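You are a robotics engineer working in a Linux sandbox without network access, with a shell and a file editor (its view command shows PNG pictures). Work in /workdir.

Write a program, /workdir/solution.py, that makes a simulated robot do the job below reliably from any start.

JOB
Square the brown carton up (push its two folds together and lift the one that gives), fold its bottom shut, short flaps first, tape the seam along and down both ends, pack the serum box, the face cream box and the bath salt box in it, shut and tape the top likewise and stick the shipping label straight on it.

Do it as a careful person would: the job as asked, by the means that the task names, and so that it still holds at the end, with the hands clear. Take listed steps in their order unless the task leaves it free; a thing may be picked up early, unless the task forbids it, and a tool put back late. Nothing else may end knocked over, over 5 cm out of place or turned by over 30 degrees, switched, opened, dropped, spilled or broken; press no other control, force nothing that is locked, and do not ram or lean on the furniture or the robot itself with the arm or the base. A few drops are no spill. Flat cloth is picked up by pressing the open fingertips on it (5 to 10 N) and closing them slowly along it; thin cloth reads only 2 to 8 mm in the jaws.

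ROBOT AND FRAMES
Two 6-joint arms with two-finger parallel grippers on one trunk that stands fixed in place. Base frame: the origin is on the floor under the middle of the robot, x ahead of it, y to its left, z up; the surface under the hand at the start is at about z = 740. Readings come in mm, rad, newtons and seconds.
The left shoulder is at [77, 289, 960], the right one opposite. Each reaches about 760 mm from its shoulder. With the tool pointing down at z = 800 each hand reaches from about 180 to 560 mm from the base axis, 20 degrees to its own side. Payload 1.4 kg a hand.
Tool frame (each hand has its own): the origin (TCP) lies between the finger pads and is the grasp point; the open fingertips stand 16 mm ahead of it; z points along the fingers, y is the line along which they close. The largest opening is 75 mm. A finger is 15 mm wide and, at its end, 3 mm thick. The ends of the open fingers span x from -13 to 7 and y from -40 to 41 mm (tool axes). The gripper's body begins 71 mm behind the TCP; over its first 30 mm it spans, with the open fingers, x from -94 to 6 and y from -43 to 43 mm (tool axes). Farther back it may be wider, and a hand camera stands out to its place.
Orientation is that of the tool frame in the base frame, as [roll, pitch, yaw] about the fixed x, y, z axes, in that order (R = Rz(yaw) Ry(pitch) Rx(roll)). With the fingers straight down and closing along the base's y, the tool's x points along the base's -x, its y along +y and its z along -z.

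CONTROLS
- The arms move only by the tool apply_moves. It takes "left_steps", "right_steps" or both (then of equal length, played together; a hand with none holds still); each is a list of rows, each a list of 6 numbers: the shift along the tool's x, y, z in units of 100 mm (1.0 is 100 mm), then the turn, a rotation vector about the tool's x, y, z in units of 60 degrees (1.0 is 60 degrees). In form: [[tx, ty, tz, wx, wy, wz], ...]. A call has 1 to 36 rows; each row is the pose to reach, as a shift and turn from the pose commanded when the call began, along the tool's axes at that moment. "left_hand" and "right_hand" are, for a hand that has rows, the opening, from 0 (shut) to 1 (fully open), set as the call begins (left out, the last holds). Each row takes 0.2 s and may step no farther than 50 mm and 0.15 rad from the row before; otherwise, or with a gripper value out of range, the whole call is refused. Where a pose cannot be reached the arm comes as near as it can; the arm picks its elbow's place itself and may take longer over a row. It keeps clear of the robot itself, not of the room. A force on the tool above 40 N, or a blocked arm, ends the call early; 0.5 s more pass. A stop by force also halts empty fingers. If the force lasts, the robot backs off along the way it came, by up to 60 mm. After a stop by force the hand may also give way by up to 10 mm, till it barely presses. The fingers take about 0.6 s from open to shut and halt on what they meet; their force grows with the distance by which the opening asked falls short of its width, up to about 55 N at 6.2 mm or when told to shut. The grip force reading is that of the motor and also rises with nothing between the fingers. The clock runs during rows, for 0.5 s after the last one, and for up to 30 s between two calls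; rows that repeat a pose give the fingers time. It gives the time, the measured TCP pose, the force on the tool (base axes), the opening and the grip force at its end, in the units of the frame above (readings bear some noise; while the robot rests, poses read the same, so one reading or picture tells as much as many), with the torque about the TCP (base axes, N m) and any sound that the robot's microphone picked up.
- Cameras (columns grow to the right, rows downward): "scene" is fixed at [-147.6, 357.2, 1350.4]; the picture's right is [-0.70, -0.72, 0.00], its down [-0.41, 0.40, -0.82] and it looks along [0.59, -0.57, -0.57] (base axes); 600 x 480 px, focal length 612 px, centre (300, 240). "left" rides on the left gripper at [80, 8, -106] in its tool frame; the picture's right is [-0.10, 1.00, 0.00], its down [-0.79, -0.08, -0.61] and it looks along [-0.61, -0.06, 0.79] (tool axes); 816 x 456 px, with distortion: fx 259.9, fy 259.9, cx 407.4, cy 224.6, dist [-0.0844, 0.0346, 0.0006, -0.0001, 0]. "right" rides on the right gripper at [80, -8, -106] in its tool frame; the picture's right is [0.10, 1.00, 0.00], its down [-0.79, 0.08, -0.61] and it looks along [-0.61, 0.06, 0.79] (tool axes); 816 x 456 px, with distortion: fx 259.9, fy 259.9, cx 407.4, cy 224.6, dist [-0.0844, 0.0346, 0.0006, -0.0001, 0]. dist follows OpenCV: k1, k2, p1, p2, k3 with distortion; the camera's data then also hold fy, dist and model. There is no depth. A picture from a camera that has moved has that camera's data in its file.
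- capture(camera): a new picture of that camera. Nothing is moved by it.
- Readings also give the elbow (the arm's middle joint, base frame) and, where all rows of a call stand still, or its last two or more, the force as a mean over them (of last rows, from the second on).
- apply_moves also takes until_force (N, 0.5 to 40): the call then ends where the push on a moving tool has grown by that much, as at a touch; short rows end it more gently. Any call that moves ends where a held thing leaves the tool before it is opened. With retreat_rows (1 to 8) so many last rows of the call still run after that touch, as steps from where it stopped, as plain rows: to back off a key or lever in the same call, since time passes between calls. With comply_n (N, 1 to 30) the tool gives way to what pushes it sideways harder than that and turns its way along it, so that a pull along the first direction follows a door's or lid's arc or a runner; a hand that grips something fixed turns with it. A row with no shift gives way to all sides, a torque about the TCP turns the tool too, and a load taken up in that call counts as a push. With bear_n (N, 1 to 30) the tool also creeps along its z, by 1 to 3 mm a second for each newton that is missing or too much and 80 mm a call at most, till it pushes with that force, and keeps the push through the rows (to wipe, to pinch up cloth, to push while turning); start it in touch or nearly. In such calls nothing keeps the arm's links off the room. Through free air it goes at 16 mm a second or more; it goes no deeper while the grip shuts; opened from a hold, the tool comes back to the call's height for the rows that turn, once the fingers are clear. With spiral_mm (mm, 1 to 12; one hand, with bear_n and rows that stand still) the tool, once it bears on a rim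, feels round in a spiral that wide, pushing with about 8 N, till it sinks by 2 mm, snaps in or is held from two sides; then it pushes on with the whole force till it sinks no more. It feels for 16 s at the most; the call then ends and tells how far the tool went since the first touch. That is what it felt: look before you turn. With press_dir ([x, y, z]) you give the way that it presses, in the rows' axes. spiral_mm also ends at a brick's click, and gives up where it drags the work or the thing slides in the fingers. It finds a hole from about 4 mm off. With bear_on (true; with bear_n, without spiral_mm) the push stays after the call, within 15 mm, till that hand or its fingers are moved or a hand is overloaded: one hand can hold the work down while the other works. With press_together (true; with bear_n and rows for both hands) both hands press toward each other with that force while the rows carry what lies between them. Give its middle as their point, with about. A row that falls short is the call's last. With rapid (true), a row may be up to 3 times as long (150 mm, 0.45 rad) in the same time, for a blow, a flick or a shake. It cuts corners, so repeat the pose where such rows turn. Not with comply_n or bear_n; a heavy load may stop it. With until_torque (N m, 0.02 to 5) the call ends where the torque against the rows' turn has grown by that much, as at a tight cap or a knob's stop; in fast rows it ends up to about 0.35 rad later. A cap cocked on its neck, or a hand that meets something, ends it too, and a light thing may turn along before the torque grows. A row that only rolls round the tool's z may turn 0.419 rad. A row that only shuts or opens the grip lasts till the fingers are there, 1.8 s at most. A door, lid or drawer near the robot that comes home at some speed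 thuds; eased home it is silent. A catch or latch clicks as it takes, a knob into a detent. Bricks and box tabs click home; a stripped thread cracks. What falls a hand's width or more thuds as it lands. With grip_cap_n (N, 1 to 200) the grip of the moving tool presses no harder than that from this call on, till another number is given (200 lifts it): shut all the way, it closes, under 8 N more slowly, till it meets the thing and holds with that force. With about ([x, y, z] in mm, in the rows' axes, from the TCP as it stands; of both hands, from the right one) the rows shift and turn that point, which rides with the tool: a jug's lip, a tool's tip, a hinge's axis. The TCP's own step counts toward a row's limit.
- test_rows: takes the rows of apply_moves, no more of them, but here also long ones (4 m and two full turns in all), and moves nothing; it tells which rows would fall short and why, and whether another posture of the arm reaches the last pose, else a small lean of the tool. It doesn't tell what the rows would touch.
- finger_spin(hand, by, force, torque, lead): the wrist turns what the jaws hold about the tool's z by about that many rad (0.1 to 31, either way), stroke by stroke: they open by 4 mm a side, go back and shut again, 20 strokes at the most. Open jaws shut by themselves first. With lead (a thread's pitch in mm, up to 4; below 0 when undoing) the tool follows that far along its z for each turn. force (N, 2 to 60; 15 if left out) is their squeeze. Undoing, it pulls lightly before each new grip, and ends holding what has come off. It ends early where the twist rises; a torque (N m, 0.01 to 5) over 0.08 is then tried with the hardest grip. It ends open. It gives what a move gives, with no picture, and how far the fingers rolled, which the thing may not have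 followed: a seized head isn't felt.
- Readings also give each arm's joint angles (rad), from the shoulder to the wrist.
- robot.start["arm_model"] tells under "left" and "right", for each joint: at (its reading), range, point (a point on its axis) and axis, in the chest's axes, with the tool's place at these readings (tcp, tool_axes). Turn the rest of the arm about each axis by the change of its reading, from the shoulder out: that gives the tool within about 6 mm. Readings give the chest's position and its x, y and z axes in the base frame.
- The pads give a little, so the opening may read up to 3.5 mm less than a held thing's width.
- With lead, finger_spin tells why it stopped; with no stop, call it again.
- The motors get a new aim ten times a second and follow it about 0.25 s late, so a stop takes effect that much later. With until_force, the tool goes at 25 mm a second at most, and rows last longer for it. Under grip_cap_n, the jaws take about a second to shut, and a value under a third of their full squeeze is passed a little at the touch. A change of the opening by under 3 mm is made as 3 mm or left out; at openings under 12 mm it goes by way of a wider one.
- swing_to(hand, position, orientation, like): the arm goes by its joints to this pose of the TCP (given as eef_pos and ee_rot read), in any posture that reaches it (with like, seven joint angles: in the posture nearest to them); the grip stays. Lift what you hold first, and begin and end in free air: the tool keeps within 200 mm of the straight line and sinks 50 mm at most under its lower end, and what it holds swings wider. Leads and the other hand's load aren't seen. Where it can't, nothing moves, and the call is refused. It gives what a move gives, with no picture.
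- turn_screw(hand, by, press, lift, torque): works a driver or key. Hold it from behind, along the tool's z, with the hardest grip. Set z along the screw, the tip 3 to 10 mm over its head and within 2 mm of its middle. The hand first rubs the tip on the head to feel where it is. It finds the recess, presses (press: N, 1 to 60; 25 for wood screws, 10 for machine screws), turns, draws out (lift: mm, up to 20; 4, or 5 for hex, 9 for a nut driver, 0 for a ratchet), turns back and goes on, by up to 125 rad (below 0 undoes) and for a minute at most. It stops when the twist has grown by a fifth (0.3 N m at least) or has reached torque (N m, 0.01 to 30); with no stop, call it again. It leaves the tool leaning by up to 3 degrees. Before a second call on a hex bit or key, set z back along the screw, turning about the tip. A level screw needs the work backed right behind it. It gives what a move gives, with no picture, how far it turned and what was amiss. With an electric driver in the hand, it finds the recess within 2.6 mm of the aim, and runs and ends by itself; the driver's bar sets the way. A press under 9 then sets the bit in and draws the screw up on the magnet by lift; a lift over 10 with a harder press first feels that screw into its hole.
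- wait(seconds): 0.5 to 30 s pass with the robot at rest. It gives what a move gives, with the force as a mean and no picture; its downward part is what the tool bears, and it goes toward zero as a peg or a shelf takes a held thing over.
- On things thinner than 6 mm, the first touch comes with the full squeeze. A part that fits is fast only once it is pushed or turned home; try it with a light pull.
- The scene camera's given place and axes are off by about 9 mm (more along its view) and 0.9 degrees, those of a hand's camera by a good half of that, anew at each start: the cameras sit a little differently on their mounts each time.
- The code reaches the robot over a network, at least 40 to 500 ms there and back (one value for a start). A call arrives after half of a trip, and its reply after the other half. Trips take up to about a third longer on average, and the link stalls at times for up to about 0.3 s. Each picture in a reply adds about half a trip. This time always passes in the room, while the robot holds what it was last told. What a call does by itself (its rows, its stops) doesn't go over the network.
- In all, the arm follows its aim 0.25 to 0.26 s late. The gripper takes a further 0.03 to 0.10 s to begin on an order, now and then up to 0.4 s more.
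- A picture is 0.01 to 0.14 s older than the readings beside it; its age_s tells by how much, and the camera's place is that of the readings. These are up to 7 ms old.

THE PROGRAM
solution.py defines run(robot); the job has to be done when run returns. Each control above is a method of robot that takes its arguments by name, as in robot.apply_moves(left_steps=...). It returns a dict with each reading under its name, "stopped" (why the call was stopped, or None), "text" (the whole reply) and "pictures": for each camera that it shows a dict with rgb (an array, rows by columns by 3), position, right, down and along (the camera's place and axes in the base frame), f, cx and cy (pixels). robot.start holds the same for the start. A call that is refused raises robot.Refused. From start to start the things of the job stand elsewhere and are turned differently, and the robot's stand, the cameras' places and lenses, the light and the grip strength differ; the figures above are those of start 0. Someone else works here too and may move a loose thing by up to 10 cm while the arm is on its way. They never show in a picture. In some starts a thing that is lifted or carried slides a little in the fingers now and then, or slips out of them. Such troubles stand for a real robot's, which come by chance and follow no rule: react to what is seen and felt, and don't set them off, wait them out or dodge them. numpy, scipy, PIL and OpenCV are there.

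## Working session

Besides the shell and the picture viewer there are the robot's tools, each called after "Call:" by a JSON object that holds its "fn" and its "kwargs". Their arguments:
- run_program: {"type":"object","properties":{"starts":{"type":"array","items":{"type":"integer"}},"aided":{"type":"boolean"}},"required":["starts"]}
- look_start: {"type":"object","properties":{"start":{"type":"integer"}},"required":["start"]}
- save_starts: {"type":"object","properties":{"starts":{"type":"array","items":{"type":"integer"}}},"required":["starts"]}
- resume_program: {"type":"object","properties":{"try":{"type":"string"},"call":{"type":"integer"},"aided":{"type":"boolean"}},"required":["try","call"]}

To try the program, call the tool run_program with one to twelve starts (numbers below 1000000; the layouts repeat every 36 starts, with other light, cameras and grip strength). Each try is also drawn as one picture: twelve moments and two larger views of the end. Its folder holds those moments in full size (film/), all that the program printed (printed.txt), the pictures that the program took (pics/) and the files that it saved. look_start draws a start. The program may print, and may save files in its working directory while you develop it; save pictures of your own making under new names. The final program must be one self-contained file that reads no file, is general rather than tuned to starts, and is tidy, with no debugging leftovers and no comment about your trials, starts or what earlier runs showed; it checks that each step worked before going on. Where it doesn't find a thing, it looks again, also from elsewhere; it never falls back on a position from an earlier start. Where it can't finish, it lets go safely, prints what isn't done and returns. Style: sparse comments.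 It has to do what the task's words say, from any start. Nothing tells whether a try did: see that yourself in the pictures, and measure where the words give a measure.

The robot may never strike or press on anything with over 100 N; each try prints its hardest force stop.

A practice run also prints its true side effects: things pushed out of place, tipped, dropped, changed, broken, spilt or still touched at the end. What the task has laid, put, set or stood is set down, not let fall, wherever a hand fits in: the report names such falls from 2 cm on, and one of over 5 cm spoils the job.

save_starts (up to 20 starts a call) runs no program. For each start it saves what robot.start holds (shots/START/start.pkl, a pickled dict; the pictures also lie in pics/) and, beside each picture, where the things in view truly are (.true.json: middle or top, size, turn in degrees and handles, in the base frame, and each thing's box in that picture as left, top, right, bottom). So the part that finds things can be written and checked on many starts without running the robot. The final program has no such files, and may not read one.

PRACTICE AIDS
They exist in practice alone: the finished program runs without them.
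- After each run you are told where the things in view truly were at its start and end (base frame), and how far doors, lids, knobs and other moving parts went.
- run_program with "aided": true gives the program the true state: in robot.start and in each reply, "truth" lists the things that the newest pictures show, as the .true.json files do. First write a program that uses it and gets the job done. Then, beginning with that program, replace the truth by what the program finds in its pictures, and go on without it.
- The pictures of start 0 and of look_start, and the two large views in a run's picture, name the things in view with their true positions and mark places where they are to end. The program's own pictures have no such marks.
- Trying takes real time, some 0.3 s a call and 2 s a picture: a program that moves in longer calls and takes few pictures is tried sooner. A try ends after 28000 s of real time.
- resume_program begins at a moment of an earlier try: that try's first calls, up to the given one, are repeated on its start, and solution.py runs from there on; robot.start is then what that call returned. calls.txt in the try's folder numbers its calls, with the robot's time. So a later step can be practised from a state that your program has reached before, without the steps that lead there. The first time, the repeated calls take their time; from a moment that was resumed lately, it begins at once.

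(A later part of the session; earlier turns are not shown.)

Call:
{"fn": "run_program", "kwargs": {"starts": [3,4,7,8,9,23,30,42,49,52,58,63], "aided": true}}

```text
start 3: the program ran to its end; ended at 1060 s after 423 calls; force stops 0; side effects: none; picture: runs/093_start3/film.png
truly, at the start (base frame, mm): brown carton middle [448.0, -308.0, 742.0], turned -5.0 degrees; serum box middle [369.0, 27.0, 759.0], turned 62.0 degrees; brown carton inside top [444.0, -352.0, 818.0], turned -5.0 degrees; face cream box middle [437.0, 141.0, 760.0], turned -103.0 degrees; bath salt box middle [490.0, 12.0, 756.0], turned -32.0 degrees; shipping label middle [622.0, 46.0, 815.0], turned -113.0 degrees; brown carton left wall middle [413.0, -305.0, 748.0], turned to 2.0 degrees (shut 90.0, open 0.0); brown carton left top flap middle [421.0, -220.0, 748.0], turned to 0.0 degrees (shut 90.0, open 0.0); brown carton left bottom flap middle [405.0, -389.0, 748.0], turned to 0.0 degrees (shut 90.0, open 0.0); brown carton front top flap middle [456.0, -219.0, 742.0], turned to 0.0 degrees (shut 90.0, open 0.0); brown carton front bottom flap middle [439.0, -396.0, 742.0], turned to 0.0 degrees (shut 90.0, open 0.0); brown carton back wall middle [597.0, -322.0, 751.0], turned to 178.0 degrees (shut 90.0, open 0.0); brown carton back top flap middle [605.0, -233.0, 751.0], turned to 0.0 degrees (shut 90.0, open 0.0); brown carton back bottom flap middle [589.0, -410.0, 751.0], turned to 0.0 degrees (shut 90.0, open 0.0); brown carton right top flap middle [640.0, -241.0, 744.0], turned to -0.0 degrees (shut 90.0, open 0.0)
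truly, at the end (base frame, mm): brown carton middle [540.0, -168.0, 792.0], turned -41.0 degrees; shipping label middle [515.0, -198.0, 845.0], turned -131.0 degrees; brown carton back top flap middle [469.0, -260.0, 843.0], turned to 90.2 degrees (shut 90.0, open 0.0); brown carton back wall middle [444.0, -289.0, 792.0], turned to 92.6 degrees (shut 90.0, open 0.0); brown carton left top flap middle [437.0, -179.0, 839.0], turned to 90.0 degrees (shut 90.0, open 0.0); brown carton right top flap middle [547.0, -278.0, 839.0], turned to 90.0 degrees (shut 90.0, open 0.0); brown carton left wall middle [407.0, -155.0, 792.0], turned to 87.4 degrees (shut 90.0, open 0.0); brown carton front top flap middle [515.0, -197.0, 843.0], turned to 90.3 degrees (shut 90.0, open 0.0); brown carton right wall middle [577.0, -301.0, 792.0], turned to 87.4 degrees (shut 90.0, open 0.0); red tape gun middle [523.0, -619.0, 769.0], turned 15.0 degrees
truly, parts that move: brown carton left wall turns from 90 (shut) to 0 (open) degrees: 2 at the start, 2 to 135 on the way, 87.4 at the end; brown carton left top flap turns from 90 (shut) to 0 (open) degrees: 0 at the start, -8.2 to 158.1 on the way, 90 at the end; brown carton left bottom flap turns from 90 (shut) to 0 (open) degrees: 0 at the start, 0 to 160.9 on the way, 89.7 at the end; brown carton front top flap turns from 90 (shut) to 0 (open) degrees: 0 at the start, -22.9 to 90.3 on the way, 90.3 at the end; brown carton front bottom flap turns from 90 (shut) to 0 (open) degrees: 0 at the start, -13.2 to 90.3 on the way, 90 at the end; brown carton back wall turns from 90 (shut) to 0 (open) degrees: 178 at the start, 45 to 178 on the way, 92.6 at the end; brown carton back top flap turns from 90 (shut) to 0 (open) degrees: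 0 at the start, -13 to 90.3 on the way, 90.2 at the end; brown carton back bottom flap turns from 90 (shut) to 0 (open) degrees: 0 at the start, -22 to 90.3 on the way, 90 at the end
calls 423 t 1060.0 truth used | 0 | MOVED the face cream box has moved | done

start 4: the program ran to its end; ended at 864 s after 380 calls; force stops 0; side effects: none; picture: runs/093_start4/film.png
truly, at the start (base frame, mm): brown carton middle [407.0, -317.0, 742.0], turned -90.0 degrees; serum box middle [255.0, -20.0, 759.0], turned -150.0 degrees; brown carton inside top [362.0, -317.0, 818.0], turned -90.0 degrees; face cream box middle [351.0, 81.0, 760.0], turned -93.0 degrees; bath salt box middle [383.0, -69.0, 756.0], turned -45.0 degrees; shipping label middle [523.0, -61.0, 815.0], turned -92.0 degrees; brown carton left bottom flap middle [322.0, -282.0, 748.0], turned to 0.0 degrees (shut 90.0, open 0.0); brown carton front bottom flap middle [318.0, -317.0, 742.0], turned to 0.0 degrees (shut 90.0, open 0.0); brown carton left wall middle [407.0, -282.0, 748.0], turned to 2.0 degrees (shut 90.0, open 0.0); brown carton back bottom flap middle [319.0, -467.0, 751.0], turned to 0.0 degrees (shut 90.0, open 0.0); brown carton left top flap middle [492.0, -282.0, 748.0], turned to 0.0 degrees (shut 90.0, open 0.0); brown carton front top flap middle [496.0, -317.0, 742.0], turned to 0.0 degrees (shut 90.0, open 0.0); brown carton back wall middle [407.0, -467.0, 751.0], turned to 178.0 degrees (shut 90.0, open 0.0); brown carton right bottom flap middle [323.0, -502.0, 744.0], turned to -0.0 degrees (shut 90.0, open 0.0); face oil bottle middle [600.0, 455.0, 777.0], turned -90.0 degrees; brown carton right wall middle [408.0, -502.0, 744.0], turned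 to 2.0 degrees (shut 90.0, open 0.0)
truly, at the end (base frame, mm): brown carton middle [520.0, -216.0, 792.0], turned -43.0 degrees; serum box middle [287.0, -108.0, 759.0], turned 155.0 degrees; bath salt box middle [497.0, -248.0, 763.0], turned 136.0 degrees; shipping label middle [523.0, -61.0, 815.0], turned -92.0 degrees; brown carton back top flap middle [413.0, -337.0, 880.0], turned to -12.6 degrees (shut 90.0, open 0.0); brown carton back wall middle [418.0, -331.0, 792.0], turned to 92.3 degrees (shut 90.0, open 0.0); brown carton left top flap middle [380.0, -190.0, 876.0], turned to -16.1 degrees (shut 90.0, open 0.0); brown carton right top flap middle [554.0, -354.0, 877.0], turned to -8.3 degrees (shut 90.0, open 0.0); brown carton left wall middle [388.0, -197.0, 792.0], turned to 87.7 degrees (shut 90.0, open 0.0); brown carton front top flap middle [525.0, -210.0, 880.0], turned to -11.5 degrees (shut 90.0, open 0.0); brown carton left bottom flap middle [416.0, -222.0, 746.0], turned to 89.8 degrees (shut 90.0, open 0.0); brown carton right wall middle [550.0, -351.0, 792.0], turned to 87.7 degrees (shut 90.0, open 0.0); brown carton right bottom flap middle [522.0, -325.0, 746.0], turned to 89.8 degrees (shut 90.0, open 0.0); brown carton front bottom flap middle [493.0, -244.0, 742.0], turned to 90.1 degrees (shut 90.0, open 0.0); red tape gun middle [368.0, -629.0, 769.0], turned -30.0 degrees; face oil bottle middle [600.0, 455.0, 777.0], turned -90.0 degrees
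truly, parts that move: brown carton left bottom flap turns from 90 (shut) to 0 (open) degrees: 0 at the start, -0.1 to 159.2 on the way, 89.8 at the end; brown carton front bottom flap turns from 90 (shut) to 0 (open) degrees: 0 at the start, -11.6 to 90.3 on the way, 90.1 at the end; brown carton left wall turns from 90 (shut) to 0 (open) degrees: 2 at the start, 2 to 135 on the way, 87.7 at the end; brown carton back bottom flap turns from 90 (shut) to 0 (open) degrees: 0 at the start, -22.2 to 90.3 on the way, 90.1 at the end; brown carton left top flap turns from 90 (shut) to 0 (open) degrees: 0 at the start, -16.2 to 1.1 on the way, -16.1 at the end; brown carton front top flap turns from 90 (shut) to 0 (open) degrees: 0 at the start, -14.7 to 9.8 on the way, -11.5 at the end; brown carton back wall turns from 90 (shut) to 0 (open) degrees: 178 at the start, 45 to 178 on the way, 92.3 at the end; brown carton right bottom flap turns from 90 (shut) to 0 (open) degrees: -0 at the start, -0 to 162.5 on the way, 89.8 at the end
calls 380 t 863.5 truth used | 0 | RETRY a pose is out of reach | AGAIN a pose is out of reach | packing the boxes failed: a pose is out of reach | not done: packing the boxes, folding its top shut, taping its top, sti

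start 7: the program ran to its end; ended at 925 s after 413 calls; force stops 0; side effects: none; picture: runs/093_start7/film.png
truly, at the start (base frame, mm): brown carton middle [531.0, -246.0, 742.0], turned -71.0 degrees; serum box middle [405.0, 57.0, 759.0], turned -108.0 degrees; brown carton inside top [489.0, -260.0, 818.0], turned -71.0 degrees; face cream box middle [517.0, 180.0, 760.0], turned -109.0 degrees; bath salt box middle [492.0, 28.0, 756.0], turned 101.0 degrees; shipping label middle [646.0, 42.0, 815.0], turned -61.0 degrees; brown carton left bottom flap middle [440.0, -240.0, 748.0], turned to 0.0 degrees (shut 90.0, open 0.0); brown carton front bottom flap middle [447.0, -275.0, 742.0], turned to 0.0 degrees (shut 90.0, open 0.0); brown carton left wall middle [520.0, -212.0, 748.0], turned to 2.0 degrees (shut 90.0, open 0.0); brown carton left top flap middle [600.0, -185.0, 748.0], turned to 0.0 degrees (shut 90.0, open 0.0); brown carton back bottom flap middle [497.0, -416.0, 751.0], turned to 0.0 degrees (shut 90.0, open 0.0); brown carton front top flap middle [615.0, -216.0, 742.0], turned to 0.0 degrees (shut 90.0, open 0.0)
truly, at the end (base frame, mm): brown carton middle [532.0, -175.0, 792.0], turned -44.0 degrees; shipping label middle [511.0, -213.0, 845.0], turned -135.0 degrees; brown carton back top flap middle [455.0, -261.0, 843.0], turned to 90.3 degrees (shut 90.0, open 0.0); brown carton back wall middle [428.0, -289.0, 792.0], turned to 91.4 degrees (shut 90.0, open 0.0); brown carton left top flap middle [428.0, -180.0, 838.0], turned to 92.0 degrees (shut 90.0, open 0.0); brown carton right top flap middle [533.0, -284.0, 839.0], turned to 90.7 degrees (shut 90.0, open 0.0); brown carton front top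 flap middle [506.0, -203.0, 843.0], turned to 90.4 degrees (shut 90.0, open 0.0); brown carton left wall middle [400.0, -154.0, 792.0], turned to 88.6 degrees (shut 90.0, open 0.0); brown carton right wall middle [561.0, -310.0, 792.0], turned to 88.6 degrees (shut 90.0, open 0.0); red tape gun middle [531.0, -617.0, 769.0], turned -6.0 degrees
truly, parts that move: brown carton left bottom flap turns from 90 (shut) to 0 (open) degrees: 0 at the start, 0 to 162.6 on the way, 89.7 at the end; brown carton front bottom flap turns from 90 (shut) to 0 (open) degrees: 0 at the start, -12.3 to 90.3 on the way, 90 at the end; brown carton left wall turns from 90 (shut) to 0 (open) degrees: 2 at the start, 2 to 135 on the way, 88.6 at the end; brown carton left top flap turns from 90 (shut) to 0 (open) degrees: 0 at the start, -8.8 to 162.8 on the way, 92 at the end; brown carton back bottom flap turns from 90 (shut) to 0 (open) degrees: 0 at the start, -31.2 to 90.3 on the way, 90 at the end; brown carton front top flap turns from 90 (shut) to 0 (open) degrees: 0 at the start, -19.3 to 90.4 on the way, 90.4 at the end; brown carton back wall turns from 90 (shut) to 0 (open) degrees: 178 at the start, 45 to 178 on the way, 91.4 at the end; brown carton back top flap turns from 90 (shut) to 0 (open) degrees: 0 at the start, -13.6 to 90.4 on the way, 90.3 at the end
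calls 413 t 925.1 truth used | 0 | done

start 8: the program ran to its end; ended at 1023 s after 446 calls; force stops 0; side effects: none; picture: runs/093_start8/film.png
truly, at the start (base frame, mm): brown carton middle [520.0, -98.0, 742.0], turned -115.0 degrees; serum box middle [376.0, 185.0, 759.0], turned 93.0 degrees; brown carton inside top [479.0, -79.0, 818.0], turned -115.0 degrees; face cream box middle [472.0, 286.0, 760.0], turned -77.0 degrees; bath salt box middle [501.0, 121.0, 756.0], turned 26.0 degrees; shipping label middle [617.0, 182.0, 815.0], turned -105.0 degrees; brown carton back bottom flap middle [375.0, -196.0, 751.0], turned to 0.0 degrees (shut 90.0, open 0.0); brown carton front bottom flap middle [439.0, -60.0, 742.0], turned to 0.0 degrees (shut 90.0, open 0.0); brown carton right bottom flap middle [363.0, -229.0, 744.0], turned to -0.0 degrees (shut 90.0, open 0.0); brown carton left bottom flap middle [458.0, -30.0, 748.0], turned to 0.0 degrees (shut 90.0, open 0.0); brown carton back wall middle [455.0, -234.0, 751.0], turned to 178.0 degrees (shut 90.0, open 0.0); brown carton right wall middle [440.0, -266.0, 744.0], turned to 2.0 degrees (shut 90.0, open 0.0); brown carton left wall middle [535.0, -67.0, 748.0], turned to 2.0 degrees (shut 90.0, open 0.0); brown carton back top flap middle [535.0, -272.0, 751.0], turned to 0.0 degrees (shut 90.0, open 0.0); brown carton right top flap middle [517.0, -302.0, 744.0], turned to -0.0 degrees (shut 90.0, open 0.0); brown carton front top flap middle [600.0, -137.0, 742.0], turned to 0.0 degrees (shut 90.0, open 0.0)
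truly, at the end (base frame, mm): brown carton middle [535.0, -149.0, 792.0], turned -42.0 degrees; shipping label middle [506.0, -188.0, 845.0], turned -132.0 degrees; brown carton back top flap middle [462.0, -238.0, 843.0], turned to 90.3 degrees (shut 90.0, open 0.0); brown carton back wall middle [436.0, -267.0, 792.0], turned to 92.4 degrees (shut 90.0, open 0.0); brown carton left top flap middle [432.0, -157.0, 838.0], turned to 91.9 degrees (shut 90.0, open 0.0); brown carton right top flap middle [539.0, -258.0, 839.0], turned to 90.0 degrees (shut 90.0, open 0.0); brown carton left wall middle [403.0, -133.0, 792.0], turned to 87.6 degrees (shut 90.0, open 0.0); brown carton front top flap middle [509.0, -177.0, 843.0], turned to 90.2 degrees (shut 90.0, open 0.0); brown carton right wall middle [568.0, -283.0, 792.0], turned to 87.6 degrees (shut 90.0, open 0.0); red tape gun middle [541.0, -507.0, 769.0], turned 19.0 degrees
truly, parts that move: brown carton back bottom flap turns from 90 (shut) to 0 (open) degrees: 0 at the start, -16 to 90.3 on the way, 90 at the end; brown carton front bottom flap turns from 90 (shut) to 0 (open) degrees: 0 at the start, -12.9 to 90.3 on the way, 90 at the end; brown carton right bottom flap turns from 90 (shut) to 0 (open) degrees: -0 at the start, -0 to 161.7 on the way, 89.7 at the end; brown carton left bottom flap turns from 90 (shut) to 0 (open) degrees: 0 at the start, -0.2 to 160.9 on the way, 89.7 at the end; brown carton back wall turns from 90 (shut) to 0 (open) degrees: 178 at the start, 45 to 178 on the way, 92.4 at the end; brown carton right wall turns from 90 (shut) to 0 (open) degrees: 2 at the start, 2 to 135 on the way, 87.6 at the end; brown carton left wall turns from 90 (shut) to 0 (open) degrees: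 2 at the start, 2 to 135 on the way, 87.6 at the end; brown carton back top flap turns from 90 (shut) to 0 (open) degrees: 0 at the start, -17.1 to 90.4 on the way, 90.3 at the end
calls 446 t 1022.7 truth used | 0 | MOVED the bath salt box has moved | done

start 9: the program ran to its end; ended at 1021 s after 411 calls; force stops 0; side effects: none; picture: runs/093_start9/film.png
truly, at the start (base frame, mm): serum box middle [347.0, 237.0, 759.0], turned -84.0 degrees; brown carton inside top [475.0, -135.0, 818.0], turned -79.0 degrees; face cream box middle [484.0, 285.0, 760.0], turned -66.0 degrees; bath salt box middle [449.0, 166.0, 756.0], turned 58.0 degrees; shipping label middle [617.0, 127.0, 815.0], turned -56.0 degrees; brown carton left bottom flap middle [429.0, -109.0, 748.0], turned to 0.0 degrees (shut 90.0, open 0.0); brown carton front bottom flap middle [432.0, -144.0, 742.0], turned to 0.0 degrees (shut 90.0, open 0.0); brown carton left wall middle [512.0, -92.0, 748.0], turned to 2.0 degrees (shut 90.0, open 0.0); brown carton back bottom flap middle [460.0, -291.0, 751.0], turned to 0.0 degrees (shut 90.0, open 0.0); brown carton right bottom flap middle [471.0, -325.0, 744.0], turned to -0.0 degrees (shut 90.0, open 0.0); brown carton back wall middle [548.0, -274.0, 751.0], turned to 178.0 degrees (shut 90.0, open 0.0); brown carton left top flap middle [595.0, -76.0, 748.0], turned to 0.0 degrees (shut 90.0, open 0.0); brown carton front top flap middle [606.0, -110.0, 742.0], turned to 0.0 degrees (shut 90.0, open 0.0); label feeder middle [639.0, 141.0, 777.0], turned -56.0 degrees; brown carton back top flap middle [635.0, -257.0, 751.0], turned to 0.0 degrees (shut 90.0, open 0.0)
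truly, at the end (base frame, mm): brown carton middle [544.0, -187.0, 792.0], turned -49.0 degrees; shipping label middle [516.0, -220.0, 845.0], turned -140.0 degrees; brown carton back top flap middle [459.0, -265.0, 843.0], turned to 90.3 degrees (shut 90.0, open 0.0); brown carton back wall middle [430.0, -290.0, 792.0], turned to 91.3 degrees (shut 90.0, open 0.0); brown carton left top flap middle [439.0, -182.0, 839.0], turned to 90.0 degrees (shut 90.0, open 0.0); brown carton right top flap middle [534.0, -295.0, 839.0], turned to 90.0 degrees (shut 90.0, open 0.0); brown carton front top flap middle [515.0, -212.0, 843.0], turned to 90.3 degrees (shut 90.0, open 0.0); brown carton back bottom flap middle [459.0, -265.0, 742.0], turned to 90.0 degrees (shut 90.0, open 0.0); brown carton left wall middle [414.0, -154.0, 792.0], turned to 88.7 degrees (shut 90.0, open 0.0); brown carton right wall middle [560.0, -323.0, 792.0], turned to 88.7 degrees (shut 90.0, open 0.0); red tape gun middle [511.0, -492.0, 769.0], turned 17.0 degrees
truly, parts that move: brown carton left bottom flap turns from 90 (shut) to 0 (open) degrees: 0 at the start, 0 to 160.1 on the way, 89.7 at the end; brown carton front bottom flap turns from 90 (shut) to 0 (open) degrees: 0 at the start, -12.9 to 90.4 on the way, 90 at the end; brown carton left wall turns from 90 (shut) to 0 (open) degrees: 2 at the start, 2 to 135 on the way, 88.7 at the end; brown carton back bottom flap turns from 90 (shut) to 0 (open) degrees: 0 at the start, -21.4 to 90.3 on the way, 90 at the end; brown carton right bottom flap turns from 90 (shut) to 0 (open) degrees: -0 at the start, -0 to 163.5 on the way, 89.7 at the end; brown carton back wall turns from 90 (shut) to 0 (open) degrees: 178 at the start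, 45 to 178 on the way, 91.3 at the end; brown carton left top flap turns from 90 (shut) to 0 (open) degrees: 0 at the start, -12 to 158.2 on the way, 90 at the end; brown carton front top flap turns from 90 (shut) to 0 (open) degrees: 0 at the start, -15.4 to 90.4 on the way, 90.3 at the end
calls 411 t 1020.8 truth used | 0 | MOVED the bath salt box has moved | done

start 23: the program ran to its end; ended at 1042 s after 434 calls; force stops 0; side effects: none; picture: runs/093_start23/film.png
truly, at the start (base frame, mm): brown carton middle [335.0, -254.0, 742.0], turned -57.0 degrees; serum box middle [238.0, 44.0, 759.0], turned -89.0 degrees; brown carton inside top [298.0, -278.0, 818.0], turned -57.0 degrees; face cream box middle [399.0, 90.0, 760.0], turned -87.0 degrees; bath salt box middle [406.0, -37.0, 756.0], turned 45.0 degrees; shipping label middle [530.0, -1.0, 815.0], turned -69.0 degrees; brown carton left wall middle [316.0, -225.0, 748.0], turned to 2.0 degrees (shut 90.0, open 0.0); brown carton back wall middle [416.0, -380.0, 751.0], turned to 178.0 degrees (shut 90.0, open 0.0); brown carton front bottom flap middle [260.0, -302.0, 742.0], turned to 0.0 degrees (shut 90.0, open 0.0); brown carton front top flap middle [410.0, -206.0, 742.0], turned to 0.0 degrees (shut 90.0, open 0.0); brown carton left bottom flap middle [245.0, -271.0, 748.0], turned to 0.0 degrees (shut 90.0, open 0.0); brown carton left top flap middle [387.0, -179.0, 748.0], turned to 0.0 degrees (shut 90.0, open 0.0); brown carton back bottom flap middle [341.0, -428.0, 751.0], turned to 0.0 degrees (shut 90.0, open 0.0); brown carton back top flap middle [491.0, -332.0, 751.0], turned to 0.0 degrees (shut 90.0, open 0.0); face oil bottle middle [600.0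, 455.0, 777.0], turned -90.0 degrees; wrapped face soap middle [595.0, 540.0, 759.0], turned -90.0 degrees
truly, at the end (base frame, mm): brown carton middle [529.0, -171.0, 792.0], turned -42.0 degrees; shipping label middle [508.0, -203.0, 845.0], turned -133.0 degrees; brown carton back top flap middle [456.0, -261.0, 843.0], turned to 90.4 degrees (shut 90.0, open 0.0); brown carton back wall middle [430.0, -289.0, 792.0], turned to 92.6 degrees (shut 90.0, open 0.0); brown carton left top flap middle [426.0, -179.0, 834.0], turned to 97.2 degrees (shut 90.0, open 0.0); brown carton right top flap middle [533.0, -281.0, 836.0], turned to 95.1 degrees (shut 90.0, open 0.0); brown carton front top flap middle [503.0, -199.0, 843.0], turned to 90.5 degrees (shut 90.0, open 0.0); brown carton left wall middle [397.0, -155.0, 792.0], turned to 87.4 degrees (shut 90.0, open 0.0); brown carton right wall middle [562.0, -305.0, 792.0], turned to 87.4 degrees (shut 90.0, open 0.0); face oil bottle middle [600.0, 455.0, 777.0], turned -90.0 degrees; wrapped face soap middle [595.0, 540.0, 759.0], turned -90.0 degrees; pink pyjama shorts middle [621.0, 234.0, 781.0], its own corners (two of the hem, then the upper outer ends) [[577.0, 249.0, 745.0], [585.0, 138.0, 746.0], [698.0, 134.0, 745.0], [720.0, 263.0, 747.0]], the middle of its top edge [649.0, 168.0, 745.0], 17% lying open; red tape gun middle [406.0, -698.0, 769.0], turned -1.0 degrees; washing basket middle [625.0, 214.0, 780.0], turned -90.0 degrees; balm stick middle [600.0, 620.0, 767.0], turned -90.0 degrees
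truly, parts that move: brown carton left wall turns from 90 (shut) to 0 (open) degrees: 2 at the start, 2 to 135 on the way, 87.4 at the end; brown carton back wall turns from 90 (shut) to 0 (open) degrees: 178 at the start, 45 to 178 on the way, 92.6 at the end; brown carton front bottom flap turns from 90 (shut) to 0 (open) degrees: 0 at the start, -12.7 to 90.3 on the way, 90 at the end; brown carton front top flap turns from 90 (shut) to 0 (open) degrees: 0 at the start, -17 to 90.5 on the way, 90.5 at the end; brown carton left bottom flap turns from 90 (shut) to 0 (open) degrees: 0 at the start, 0 to 161.3 on the way, 89.7 at the end; brown carton left top flap turns from 90 (shut) to 0 (open) degrees: 0 at the start, -13.6 to 164.4 on the way, 97.2 at the end; brown carton back bottom flap turns from 90 (shut) to 0 (open) degrees: 0 at the start, -30.8 to 90.3 on the way, 90 at the end; brown carton back top flap turns from 90 (shut) to 0 (open) degrees: 0 at the start, -16.1 to 90.4 on the way, 90.4 at the end
calls 434 t 1041.5 truth used | 0 | done

start 30: the program ran to its end; ended at 876 s after 374 calls; force stops 0; side effects: none; picture: runs/093_start30/film.png
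truly, at the start (base frame, mm): brown carton middle [394.0, -6.0, 742.0], turned -91.0 degrees; serum box middle [321.0, 291.0, 759.0], turned 89.0 degrees; brown carton inside top [350.0, -5.0, 818.0], turned -91.0 degrees; face cream box middle [415.0, 295.0, 760.0], turned -89.0 degrees; bath salt box middle [412.0, 183.0, 756.0], turned 152.0 degrees; shipping label middle [576.0, 180.0, 815.0], turned -110.0 degrees; brown carton front bottom flap middle [305.0, -4.0, 742.0], turned to 0.0 degrees (shut 90.0, open 0.0); brown carton left bottom flap middle [310.0, 31.0, 748.0], turned to 0.0 degrees (shut 90.0, open 0.0); brown carton back bottom flap middle [302.0, -154.0, 751.0], turned to 0.0 degrees (shut 90.0, open 0.0); brown carton right bottom flap middle [305.0, -189.0, 744.0], turned to -0.0 degrees (shut 90.0, open 0.0); brown carton left wall middle [395.0, 29.0, 748.0], turned to 2.0 degrees (shut 90.0, open 0.0); brown carton back wall middle [391.0, -156.0, 751.0], turned to 178.0 degrees (shut 90.0, open 0.0); brown carton right wall middle [390.0, -191.0, 744.0], turned to 2.0 degrees (shut 90.0, open 0.0); brown carton front top flap middle [483.0, -8.0, 742.0], turned to 0.0 degrees (shut 90.0, open 0.0); brown carton left top flap middle [480.0, 27.0, 748.0], turned to 0.0 degrees (shut 90.0, open 0.0); brown carton back top flap middle [480.0, -158.0, 751.0], turned to 0.0 degrees (shut 90.0, open 0.0)
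truly, at the end (base frame, mm): brown carton middle [522.0, -176.0, 792.0], turned -44.0 degrees; shipping label middle [497.0, -209.0, 845.0], turned -134.0 degrees; brown carton back top flap middle [445.0, -262.0, 843.0], turned to 90.3 degrees (shut 90.0, open 0.0); brown carton back wall middle [418.0, -289.0, 792.0], turned to 91.7 degrees (shut 90.0, open 0.0); brown carton left top flap middle [418.0, -181.0, 839.0], turned to 90.8 degrees (shut 90.0, open 0.0); brown carton right top flap middle [523.0, -285.0, 839.0], turned to 90.2 degrees (shut 90.0, open 0.0); brown carton front top flap middle [496.0, -204.0, 843.0], turned to 90.3 degrees (shut 90.0, open 0.0); brown carton left wall middle [390.0, -155.0, 792.0], turned to 88.3 degrees (shut 90.0, open 0.0); red tape gun middle [499.0, -480.0, 769.0], turned 19.0 degrees; brown carton right wall middle [551.0, -311.0, 792.0], turned to 88.3 degrees (shut 90.0, open 0.0); label feeder middle [600.0, 171.0, 777.0], turned -110.0 degrees; pink pyjama shorts middle [671.0, 434.0, 781.0], its own corners (two of the hem, then the upper outer ends) [[627.0, 449.0, 745.0], [635.0, 338.0, 746.0], [748.0, 334.0, 745.0], [770.0, 463.0, 747.0]], the middle of its top edge [699.0, 368.0, 745.0], 17% lying open; washing basket middle [675.0, 414.0, 780.0], turned -90.0 degrees
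truly, parts that move: brown carton front bottom flap turns from 90 (shut) to 0 (open) degrees: 0 at the start, -15.9 to 90.3 on the way, 90 at the end; brown carton left bottom flap turns from 90 (shut) to 0 (open) degrees: 0 at the start, 0 to 159.1 on the way, 89.7 at the end; brown carton back bottom flap turns from 90 (shut) to 0 (open) degrees: 0 at the start, -15.1 to 90.3 on the way, 90 at the end; brown carton right bottom flap turns from 90 (shut) to 0 (open) degrees: -0 at the start, -0 to 163.4 on the way, 89.7 at the end; brown carton left wall turns from 90 (shut) to 0 (open) degrees: 2 at the start, 2 to 135 on the way, 88.3 at the end; brown carton back wall turns from 90 (shut) to 0 (open) degrees: 178 at the start, 45 to 178 on the way, 91.7 at the end; brown carton right wall turns from 90 (shut) to 0 (open) degrees: 2 at the start, 2 to 135 on the way, 88.3 at the end; brown carton front top flap turns from 90 (shut) to 0 (open) degrees: 0 at the start, -20.1 to 90.4 on the way, 90.3 at the end
calls 374 t 876.1 truth used | 0 | done

start 42: the program ran to its end; ended at 878 s after 350 calls; force stops 0; side effects: none; picture: runs/093_start42/film.png
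truly, at the start (base frame, mm): brown carton middle [420.0, -288.0, 742.0], turned -68.0 degrees; serum box middle [251.0, -30.0, 759.0], turned -71.0 degrees; brown carton inside top [378.0, -305.0, 818.0], turned -68.0 degrees; face cream box middle [363.0, 91.0, 760.0], turned -85.0 degrees; bath salt box middle [391.0, -33.0, 756.0], turned -39.0 degrees; shipping label middle [528.0, -23.0, 815.0], turned -90.0 degrees; brown carton left bottom flap middle [328.0, -287.0, 748.0], turned to 0.0 degrees (shut 90.0, open 0.0); brown carton front bottom flap middle [337.0, -321.0, 742.0], turned to 0.0 degrees (shut 90.0, open 0.0); brown carton left wall middle [407.0, -256.0, 748.0], turned to 2.0 degrees (shut 90.0, open 0.0); brown carton left top flap middle [486.0, -224.0, 748.0], turned to 0.0 degrees (shut 90.0, open 0.0); brown carton back bottom flap middle [393.0, -460.0, 751.0], turned to 0.0 degrees (shut 90.0, open 0.0); brown carton front top flap middle [502.0, -255.0, 742.0], turned to 0.0 degrees (shut 90.0, open 0.0); face oil bottle middle [600.0, 455.0, 777.0], turned -90.0 degrees; brown carton back wall middle [475.0, -427.0, 751.0], turned to 178.0 degrees (shut 90.0, open 0.0); pink pyjama shorts middle [621.0, 234.0, 781.0], its own corners (two of the hem, then the upper outer ends) [[577.0, 249.0, 745.0], [585.0, 138.0, 746.0], [698.0, 134.0, 745.0], [720.0, 263.0, 747.0]], the middle of its top edge [649.0, 168.0, 745.0], 17% lying open; wrapped face soap middle [595.0, 540.0, 759.0], turned -90.0 degrees
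truly, at the end (base frame, mm): brown carton middle [522.0, -200.0, 792.0], turned -44.0 degrees; serum box middle [462.0, -261.0, 803.0], turned -134.0 degrees; shipping label middle [528.0, -23.0, 815.0], turned -90.0 degrees; brown carton back top flap middle [442.0, -294.0, 866.0], turned to 52.6 degrees (shut 90.0, open 0.0); brown carton back wall middle [421.0, -316.0, 792.0], turned to 92.5 degrees (shut 90.0, open 0.0); brown carton left top flap middle [419.0, -206.0, 836.0], turned to 95.4 degrees (shut 90.0, open 0.0); brown carton right top flap middle [524.0, -310.0, 835.0], turned to 96.3 degrees (shut 90.0, open 0.0); brown carton front top flap middle [501.0, -222.0, 866.0], turned to 52.7 degrees (shut 90.0, open 0.0); brown carton left wall middle [391.0, -181.0, 792.0], turned to 87.5 degrees (shut 90.0, open 0.0); brown carton right wall middle [553.0, -335.0, 792.0], turned to 87.5 degrees (shut 90.0, open 0.0); red tape gun middle [493.0, -596.0, 789.0], turned 79.0 degrees; face oil bottle middle [600.0, 455.0, 777.0], turned -90.0 degrees; wrapped face soap middle [595.0, 540.0, 759.0], turned -90.0 degrees; pink pyjama shorts middle [621.0, 234.0, 781.0], its own corners (two of the hem, then the upper outer ends) [[577.0, 249.0, 745.0], [585.0, 138.0, 746.0], [698.0, 134.0, 745.0], [720.0, 263.0, 747.0]], the middle of its top edge [649.0, 168.0, 745.0], 17% lying open; washing basket middle [625.0, 214.0, 780.0], turned -90.0 degrees; balm stick middle [600.0, 620.0, 767.0], turned -90.0 degrees
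truly, parts that move: brown carton left bottom flap turns from 90 (shut) to 0 (open) degrees: 0 at the start, 0 to 161 on the way, 89.7 at the end; brown carton front bottom flap turns from 90 (shut) to 0 (open) degrees: 0 at the start, -11.9 to 90.3 on the way, 90 at the end; brown carton left wall turns from 90 (shut) to 0 (open) degrees: 2 at the start, 2 to 135 on the way, 87.5 at the end; brown carton left top flap turns from 90 (shut) to 0 (open) degrees: 0 at the start, -11.1 to 160.9 on the way, 95.4 at the end; brown carton back bottom flap turns from 90 (shut) to 0 (open) degrees: 0 at the start, -28.4 to 90.3 on the way, 90 at the end; brown carton front top flap turns from 90 (shut) to 0 (open) degrees: 0 at the start, -17.9 to 90.4 on the way, 52.7 at the end; brown carton back wall turns from 90 (shut) to 0 (open) degrees: 178 at the start, 45 to 178 on the way, 92.5 at the end; brown carton back top flap turns from 90 (shut) to 0 (open) degrees: 0 at the start, -12.4 to 90.5 on the way, 52.6 at the end
calls 350 t 877.9 truth used | 0 | RETRY stopped in row 21 (right hand): the held thing left the tool; th | taping its top failed: the gun is not to be seen | RETRY the hand cannot get there | putting the tape gun back failed: the gun is not to be seen | not done: taping its top, sticking the label on, putting the tape gun

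start 49: the program ran to its end; ended at 1097 s after 480 calls; force stops 0; side effects: none; picture: runs/093_start49/film.png
truly, at the start (base frame, mm): brown carton middle [446.0, -189.0, 742.0], turned -98.0 degrees; serum box middle [320.0, 27.0, 759.0], turned 180.0 degrees; brown carton inside top [402.0, -183.0, 818.0], turned -98.0 degrees; face cream box middle [386.0, 127.0, 760.0], turned -80.0 degrees; bath salt box middle [440.0, 18.0, 756.0], turned 40.0 degrees; shipping label middle [571.0, 38.0, 815.0], turned -70.0 degrees; brown carton front bottom flap middle [358.0, -176.0, 742.0], turned to 0.0 degrees (shut 90.0, open 0.0); brown carton back bottom flap middle [336.0, -325.0, 751.0], turned to 0.0 degrees (shut 90.0, open 0.0); brown carton left bottom flap middle [367.0, -142.0, 748.0], turned to 0.0 degrees (shut 90.0, open 0.0); brown carton right bottom flap middle [335.0, -360.0, 744.0], turned to -0.0 degrees (shut 90.0, open 0.0); brown carton back wall middle [424.0, -338.0, 751.0], turned to 178.0 degrees (shut 90.0, open 0.0); brown carton left wall middle [451.0, -155.0, 748.0], turned to 2.0 degrees (shut 90.0, open 0.0); brown carton right wall middle [419.0, -373.0, 744.0], turned to 2.0 degrees (shut 90.0, open 0.0); brown carton front top flap middle [534.0, -202.0, 742.0], turned to 0.0 degrees (shut 90.0, open 0.0); brown carton left top flap middle [535.0, -167.0, 748.0], turned to 0.0 degrees (shut 90.0, open 0.0); brown carton back top flap middle [512.0, -351.0, 751.0], turned to 0.0 degrees (shut 90.0, open 0.0)
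truly, at the end (base frame, mm): brown carton middle [541.0, -176.0, 792.0], turned -45.0 degrees; shipping label middle [514.0, -206.0, 845.0], turned -135.0 degrees; brown carton back top flap middle [462.0, -261.0, 843.0], turned to 90.3 degrees (shut 90.0, open 0.0); brown carton back wall middle [435.0, -288.0, 792.0], turned to 91.8 degrees (shut 90.0, open 0.0); brown carton left top flap middle [437.0, -179.0, 839.0], turned to 90.6 degrees (shut 90.0, open 0.0); brown carton right top flap middle [540.0, -285.0, 838.0], turned to 91.9 degrees (shut 90.0, open 0.0); brown carton front top flap middle [514.0, -203.0, 843.0], turned to 90.3 degrees (shut 90.0, open 0.0); brown carton left wall middle [409.0, -153.0, 792.0], turned to 88.2 degrees (shut 90.0, open 0.0); brown carton right wall middle [567.0, -311.0, 792.0], turned to 88.2 degrees (shut 90.0, open 0.0); red tape gun middle [480.0, -605.0, 769.0], turned 18.0 degrees; face oil bottle middle [650.0, 505.0, 777.0], turned -90.0 degrees; pink pyjama shorts middle [671.0, 284.0, 781.0], its own corners (two of the hem, then the upper outer ends) [[627.0, 299.0, 745.0], [635.0, 188.0, 746.0], [748.0, 184.0, 745.0], [770.0, 313.0, 747.0]], the middle of its top edge [699.0, 218.0, 745.0], 17% lying open; washing basket middle [675.0, 264.0, 780.0], turned -90.0 degrees
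truly, parts that move: brown carton front bottom flap turns from 90 (shut) to 0 (open) degrees: 0 at the start, -11.7 to 90.3 on the way, 90 at the end; brown carton back bottom flap turns from 90 (shut) to 0 (open) degrees: 0 at the start, -25.5 to 90.3 on the way, 90 at the end; brown carton left bottom flap turns from 90 (shut) to 0 (open) degrees: 0 at the start, 0 to 164.4 on the way, 89.7 at the end; brown carton right bottom flap turns from 90 (shut) to 0 (open) degrees: -0 at the start, -0 to 161.9 on the way, 89.7 at the end; brown carton back wall turns from 90 (shut) to 0 (open) degrees: 178 at the start, 45 to 178 on the way, 91.8 at the end; brown carton left wall turns from 90 (shut) to 0 (open) degrees: 2 at the start, 2 to 135 on the way, 88.2 at the end; brown carton right wall turns from 90 (shut) to 0 (open) degrees: 2 at the start, 2 to 135 on the way, 88.2 at the end; brown carton front top flap turns from 90 (shut) to 0 (open) degrees: 0 at the start, -12.3 to 90.4 on the way, 90.3 at the end
calls 480 t 1096.5 truth used | 0 | done

start 52: the program ran to its end; ended at 921 s after 378 calls; force stops 0; side effects: none; picture: runs/093_start52/film.png
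truly, at the start (base frame, mm): brown carton middle [569.0, -211.0, 742.0], turned -106.0 degrees; serum box middle [422.0, 135.0, 759.0], turned 107.0 degrees; brown carton inside top [526.0, -199.0, 818.0], turned -106.0 degrees; face cream box middle [530.0, 133.0, 760.0], turned -96.0 degrees; bath salt box middle [482.0, 1.0, 756.0], turned -113.0 degrees; shipping label middle [681.0, 45.0, 815.0], turned -99.0 degrees; brown carton back bottom flap middle [443.0, -331.0, 751.0], turned to 0.0 degrees (shut 90.0, open 0.0); brown carton front bottom flap middle [483.0, -187.0, 742.0], turned to 0.0 degrees (shut 90.0, open 0.0); brown carton right bottom flap middle [437.0, -366.0, 744.0], turned to -0.0 degrees (shut 90.0, open 0.0); brown carton left bottom flap middle [496.0, -154.0, 748.0], turned to 0.0 degrees (shut 90.0, open 0.0); brown carton back wall middle [529.0, -355.0, 751.0], turned to 178.0 degrees (shut 90.0, open 0.0); brown carton right wall middle [519.0, -389.0, 744.0], turned to 2.0 degrees (shut 90.0, open 0.0); brown carton left wall middle [578.0, -177.0, 748.0], turned to 2.0 degrees (shut 90.0, open 0.0); brown carton back top flap middle [614.0, -379.0, 751.0], turned to 0.0 degrees (shut 90.0, open 0.0); brown carton right top flap middle [601.0, -412.0, 744.0], turned to -0.0 degrees (shut 90.0, open 0.0); brown carton front top flap middle [654.0, -234.0, 742.0], turned to 0.0 degrees (shut 90.0, open 0.0)
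truly, at the end (base frame, mm): brown carton middle [534.0, -161.0, 792.0], turned -45.0 degrees; shipping label middle [511.0, -193.0, 845.0], turned -135.0 degrees; brown carton back top flap middle [457.0, -248.0, 843.0], turned to 90.4 degrees (shut 90.0, open 0.0); brown carton back wall middle [430.0, -275.0, 792.0], turned to 92.5 degrees (shut 90.0, open 0.0); brown carton left top flap middle [431.0, -165.0, 834.0], turned to 97.9 degrees (shut 90.0, open 0.0); brown carton right top flap middle [533.0, -271.0, 836.0], turned to 94.8 degrees (shut 90.0, open 0.0); brown carton front top flap middle [507.0, -188.0, 843.0], turned to 90.4 degrees (shut 90.0, open 0.0); brown carton left wall middle [403.0, -139.0, 792.0], turned to 87.5 degrees (shut 90.0, open 0.0); brown carton right wall middle [561.0, -297.0, 792.0], turned to 87.5 degrees (shut 90.0, open 0.0); red tape gun middle [530.0, -565.0, 769.0], turned 13.0 degrees
truly, parts that move: brown carton back bottom flap turns from 90 (shut) to 0 (open) degrees: 0 at the start, -25.3 to 90.3 on the way, 90 at the end; brown carton front bottom flap turns from 90 (shut) to 0 (open) degrees: 0 at the start, -12.7 to 90.3 on the way, 90 at the end; brown carton right bottom flap turns from 90 (shut) to 0 (open) degrees: -0 at the start, -0 to 161.4 on the way, 89.7 at the end; brown carton left bottom flap turns from 90 (shut) to 0 (open) degrees: 0 at the start, 0 to 158 on the way, 89.7 at the end; brown carton back wall turns from 90 (shut) to 0 (open) degrees: 178 at the start, 45 to 178 on the way, 92.5 at the end; brown carton right wall turns from 90 (shut) to 0 (open) degrees: 2 at the start, 2 to 135 on the way, 87.5 at the end; brown carton left wall turns from 90 (shut) to 0 (open) degrees: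 2 at the start, 2 to 135 on the way, 87.5 at the end; brown carton back top flap turns from 90 (shut) to 0 (open) degrees: 0 at the start, -12.3 to 90.5 on the way, 90.4 at the end
calls 378 t 921.3 truth used | 0 | done

start 58: the program ran to its end; ended at 1089 s after 410 calls; force stops 0; side effects: none; picture: runs/093_start58/film.png
truly, at the start (base frame, mm): brown carton middle [469.0, -143.0, 742.0], turned -54.0 degrees; serum box middle [394.0, 191.0, 759.0], turned -93.0 degrees; brown carton inside top [433.0, -168.0, 818.0], turned -54.0 degrees; face cream box middle [477.0, 242.0, 760.0], turned -99.0 degrees; bath salt box middle [469.0, 122.0, 756.0], turned -96.0 degrees; shipping label middle [635.0, 152.0, 815.0], turned -85.0 degrees; brown carton left bottom flap middle [380.0, -163.0, 748.0], turned to 0.0 degrees (shut 90.0, open 0.0); brown carton front bottom flap middle [397.0, -194.0, 742.0], turned to 0.0 degrees (shut 90.0, open 0.0); brown carton left wall middle [449.0, -114.0, 748.0], turned to 2.0 degrees (shut 90.0, open 0.0); brown carton back bottom flap middle [484.0, -316.0, 751.0], turned to 0.0 degrees (shut 90.0, open 0.0); brown carton back wall middle [556.0, -265.0, 751.0], turned to 178.0 degrees (shut 90.0, open 0.0); brown carton left top flap middle [518.0, -65.0, 748.0], turned to 0.0 degrees (shut 90.0, open 0.0); brown carton front top flap middle [541.0, -91.0, 742.0], turned to 0.0 degrees (shut 90.0, open 0.0); brown carton back top flap middle [629.0, -213.0, 751.0], turned to 0.0 degrees (shut 90.0, open 0.0)
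truly, at the end (base frame, mm): brown carton middle [541.0, -178.0, 792.0], turned -46.0 degrees; shipping label middle [516.0, -210.0, 845.0], turned -137.0 degrees; brown carton back top flap middle [461.0, -261.0, 843.0], turned to 90.4 degrees (shut 90.0, open 0.0); brown carton back wall middle [433.0, -287.0, 792.0], turned to 91.9 degrees (shut 90.0, open 0.0); brown carton left top flap middle [437.0, -178.0, 837.0], turned to 93.4 degrees (shut 90.0, open 0.0); brown carton right top flap middle [537.0, -287.0, 836.0], turned to 95.1 degrees (shut 90.0, open 0.0); brown carton front top flap middle [513.0, -204.0, 843.0], turned to 90.4 degrees (shut 90.0, open 0.0); brown carton left wall middle [410.0, -152.0, 792.0], turned to 88.1 degrees (shut 90.0, open 0.0); brown carton right wall middle [564.0, -314.0, 792.0], turned to 88.1 degrees (shut 90.0, open 0.0); red tape gun middle [526.0, -565.0, 769.0], turned -6.0 degrees
truly, parts that move: brown carton left bottom flap turns from 90 (shut) to 0 (open) degrees: 0 at the start, 0 to 156.6 on the way, 89.7 at the end; brown carton front bottom flap turns from 90 (shut) to 0 (open) degrees: 0 at the start, -12.2 to 90.3 on the way, 90 at the end; brown carton left wall turns from 90 (shut) to 0 (open) degrees: 2 at the start, 2 to 135 on the way, 88.1 at the end; brown carton back bottom flap turns from 90 (shut) to 0 (open) degrees: 0 at the start, -29.1 to 90.3 on the way, 90 at the end; brown carton back wall turns from 90 (shut) to 0 (open) degrees: 178 at the start, 45 to 178 on the way, 91.9 at the end; brown carton left top flap turns from 90 (shut) to 0 (open) degrees: 0 at the start, -4.5 to 157.4 on the way, 93.4 at the end; brown carton front top flap turns from 90 (shut) to 0 (open) degrees: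 0 at the start, -13.9 to 90.4 on the way, 90.4 at the end; brown carton back top flap turns from 90 (shut) to 0 (open) degrees: 0 at the start, -12.5 to 90.5 on the way, 90.4 at the end
calls 410 t 1088.9 truth used | 0 | RETRY stopped in row 2 (left hand): the held thing left the tool; the  | done

start 63: the program ran to its end; ended at 39 s after 28 calls; force stops 0; side effects: none; picture: runs/093_start63/film.png
truly, at the start (base frame, mm): serum box middle [328.0, 179.0, 759.0], turned -54.0 degrees; brown carton inside top [424.0, -106.0, 818.0], turned -90.0 degrees; face cream box middle [437.0, 242.0, 760.0], turned -108.0 degrees; bath salt box middle [455.0, 95.0, 756.0], turned 104.0 degrees; shipping label middle [554.0, 171.0, 815.0], turned -85.0 degrees; brown carton left bottom flap middle [384.0, -71.0, 748.0], turned to 0.0 degrees (shut 90.0, open 0.0); brown carton front bottom flap middle [380.0, -106.0, 742.0], turned to 0.0 degrees (shut 90.0, open 0.0); brown carton back bottom flap middle [380.0, -256.0, 751.0], turned to 0.0 degrees (shut 90.0, open 0.0); brown carton left wall middle [469.0, -71.0, 748.0], turned to 2.0 degrees (shut 90.0, open 0.0); brown carton right bottom flap middle [384.0, -291.0, 744.0], turned to -0.0 degrees (shut 90.0, open 0.0); label feeder middle [580.0, 174.0, 777.0], turned -85.0 degrees; brown carton back wall middle [469.0, -256.0, 751.0], turned to 178.0 degrees (shut 90.0, open 0.0); brown carton right wall middle [469.0, -291.0, 744.0], turned to 2.0 degrees (shut 90.0, open 0.0); brown carton left top flap middle [554.0, -71.0, 748.0], turned to 0.0 degrees (shut 90.0, open 0.0); brown carton front top flap middle [558.0, -106.0, 742.0], turned to 0.0 degrees (shut 90.0, open 0.0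); brown carton back top flap middle [558.0, -256.0, 751.0], turned to 0.0 degrees (shut 90.0, open 0.0)
truly, at the end (base frame, mm): brown carton middle [469.0, -106.0, 742.0], turned -90.0 degrees; serum box middle [328.0, 179.0, 759.0], turned -54.0 degrees; brown carton inside top [424.0, -106.0, 818.0], turned -90.0 degrees; face cream box middle [437.0, 242.0, 760.0], turned -108.0 degrees; bath salt box middle [455.0, 95.0, 756.0], turned 104.0 degrees; shipping label middle [554.0, 171.0, 815.0], turned -85.0 degrees; brown carton left bottom flap middle [384.0, -71.0, 748.0], turned to 0.0 degrees (shut 90.0, open 0.0); brown carton front bottom flap middle [380.0, -106.0, 742.0], turned to 0.0 degrees (shut 90.0, open 0.0); brown carton left wall middle [469.0, -71.0, 748.0], turned to 2.0 degrees (shut 90.0, open 0.0); brown carton back bottom flap middle [380.0, -256.0, 751.0], turned to 0.0 degrees (shut 90.0, open 0.0); brown carton back wall middle [469.0, -256.0, 751.0], turned to 178.0 degrees (shut 90.0, open 0.0); brown carton right bottom flap middle [384.0, -291.0, 744.0], turned to -0.0 degrees (shut 90.0, open 0.0); label feeder middle [580.0, 174.0, 777.0], turned -85.0 degrees; brown carton left top flap middle [554.0, -71.0, 748.0], turned to 0.0 degrees (shut 90.0, open 0.0); brown carton right wall middle [469.0, -291.0, 744.0], turned to 2.0 degrees (shut 90.0, open 0.0); brown carton front top flap middle [558.0, -106.0, 742.0], turned to 0.0 degrees (shut 90.0, open 0.0)
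truly, parts that move: brown carton left bottom flap turns from 90 (shut) to 0 (open) degrees: 0 at the start, 0 to 0 on the way, 0 at the end; brown carton front bottom flap turns from 90 (shut) to 0 (open) degrees: 0 at the start, 0 to 0 on the way, 0 at the end; brown carton back bottom flap turns from 90 (shut) to 0 (open) degrees: 0 at the start, 0 to 0 on the way, 0 at the end; brown carton left wall turns from 90 (shut) to 0 (open) degrees: 2 at the start, 2 to 2 on the way, 2 at the end; brown carton right bottom flap turns from 90 (shut) to 0 (open) degrees: -0 at the start, -0 to -0 on the way, -0 at the end; brown carton back wall turns from 90 (shut) to 0 (open) degrees: 178 at the start, 178 to 178 on the way, 178 at the end; brown carton right wall turns from 90 (shut) to 0 (open) degrees: 2 at the start, 2 to 2 on the way, 2 at the end; brown carton left top flap turns from 90 (shut) to 0 (open) degrees: 0 at the start, 0 to 0 on the way, 0 at the end
calls 28 t 38.1 truth used | 0 | ValueError: operands could not be broadcast together with shapes (0,)
```

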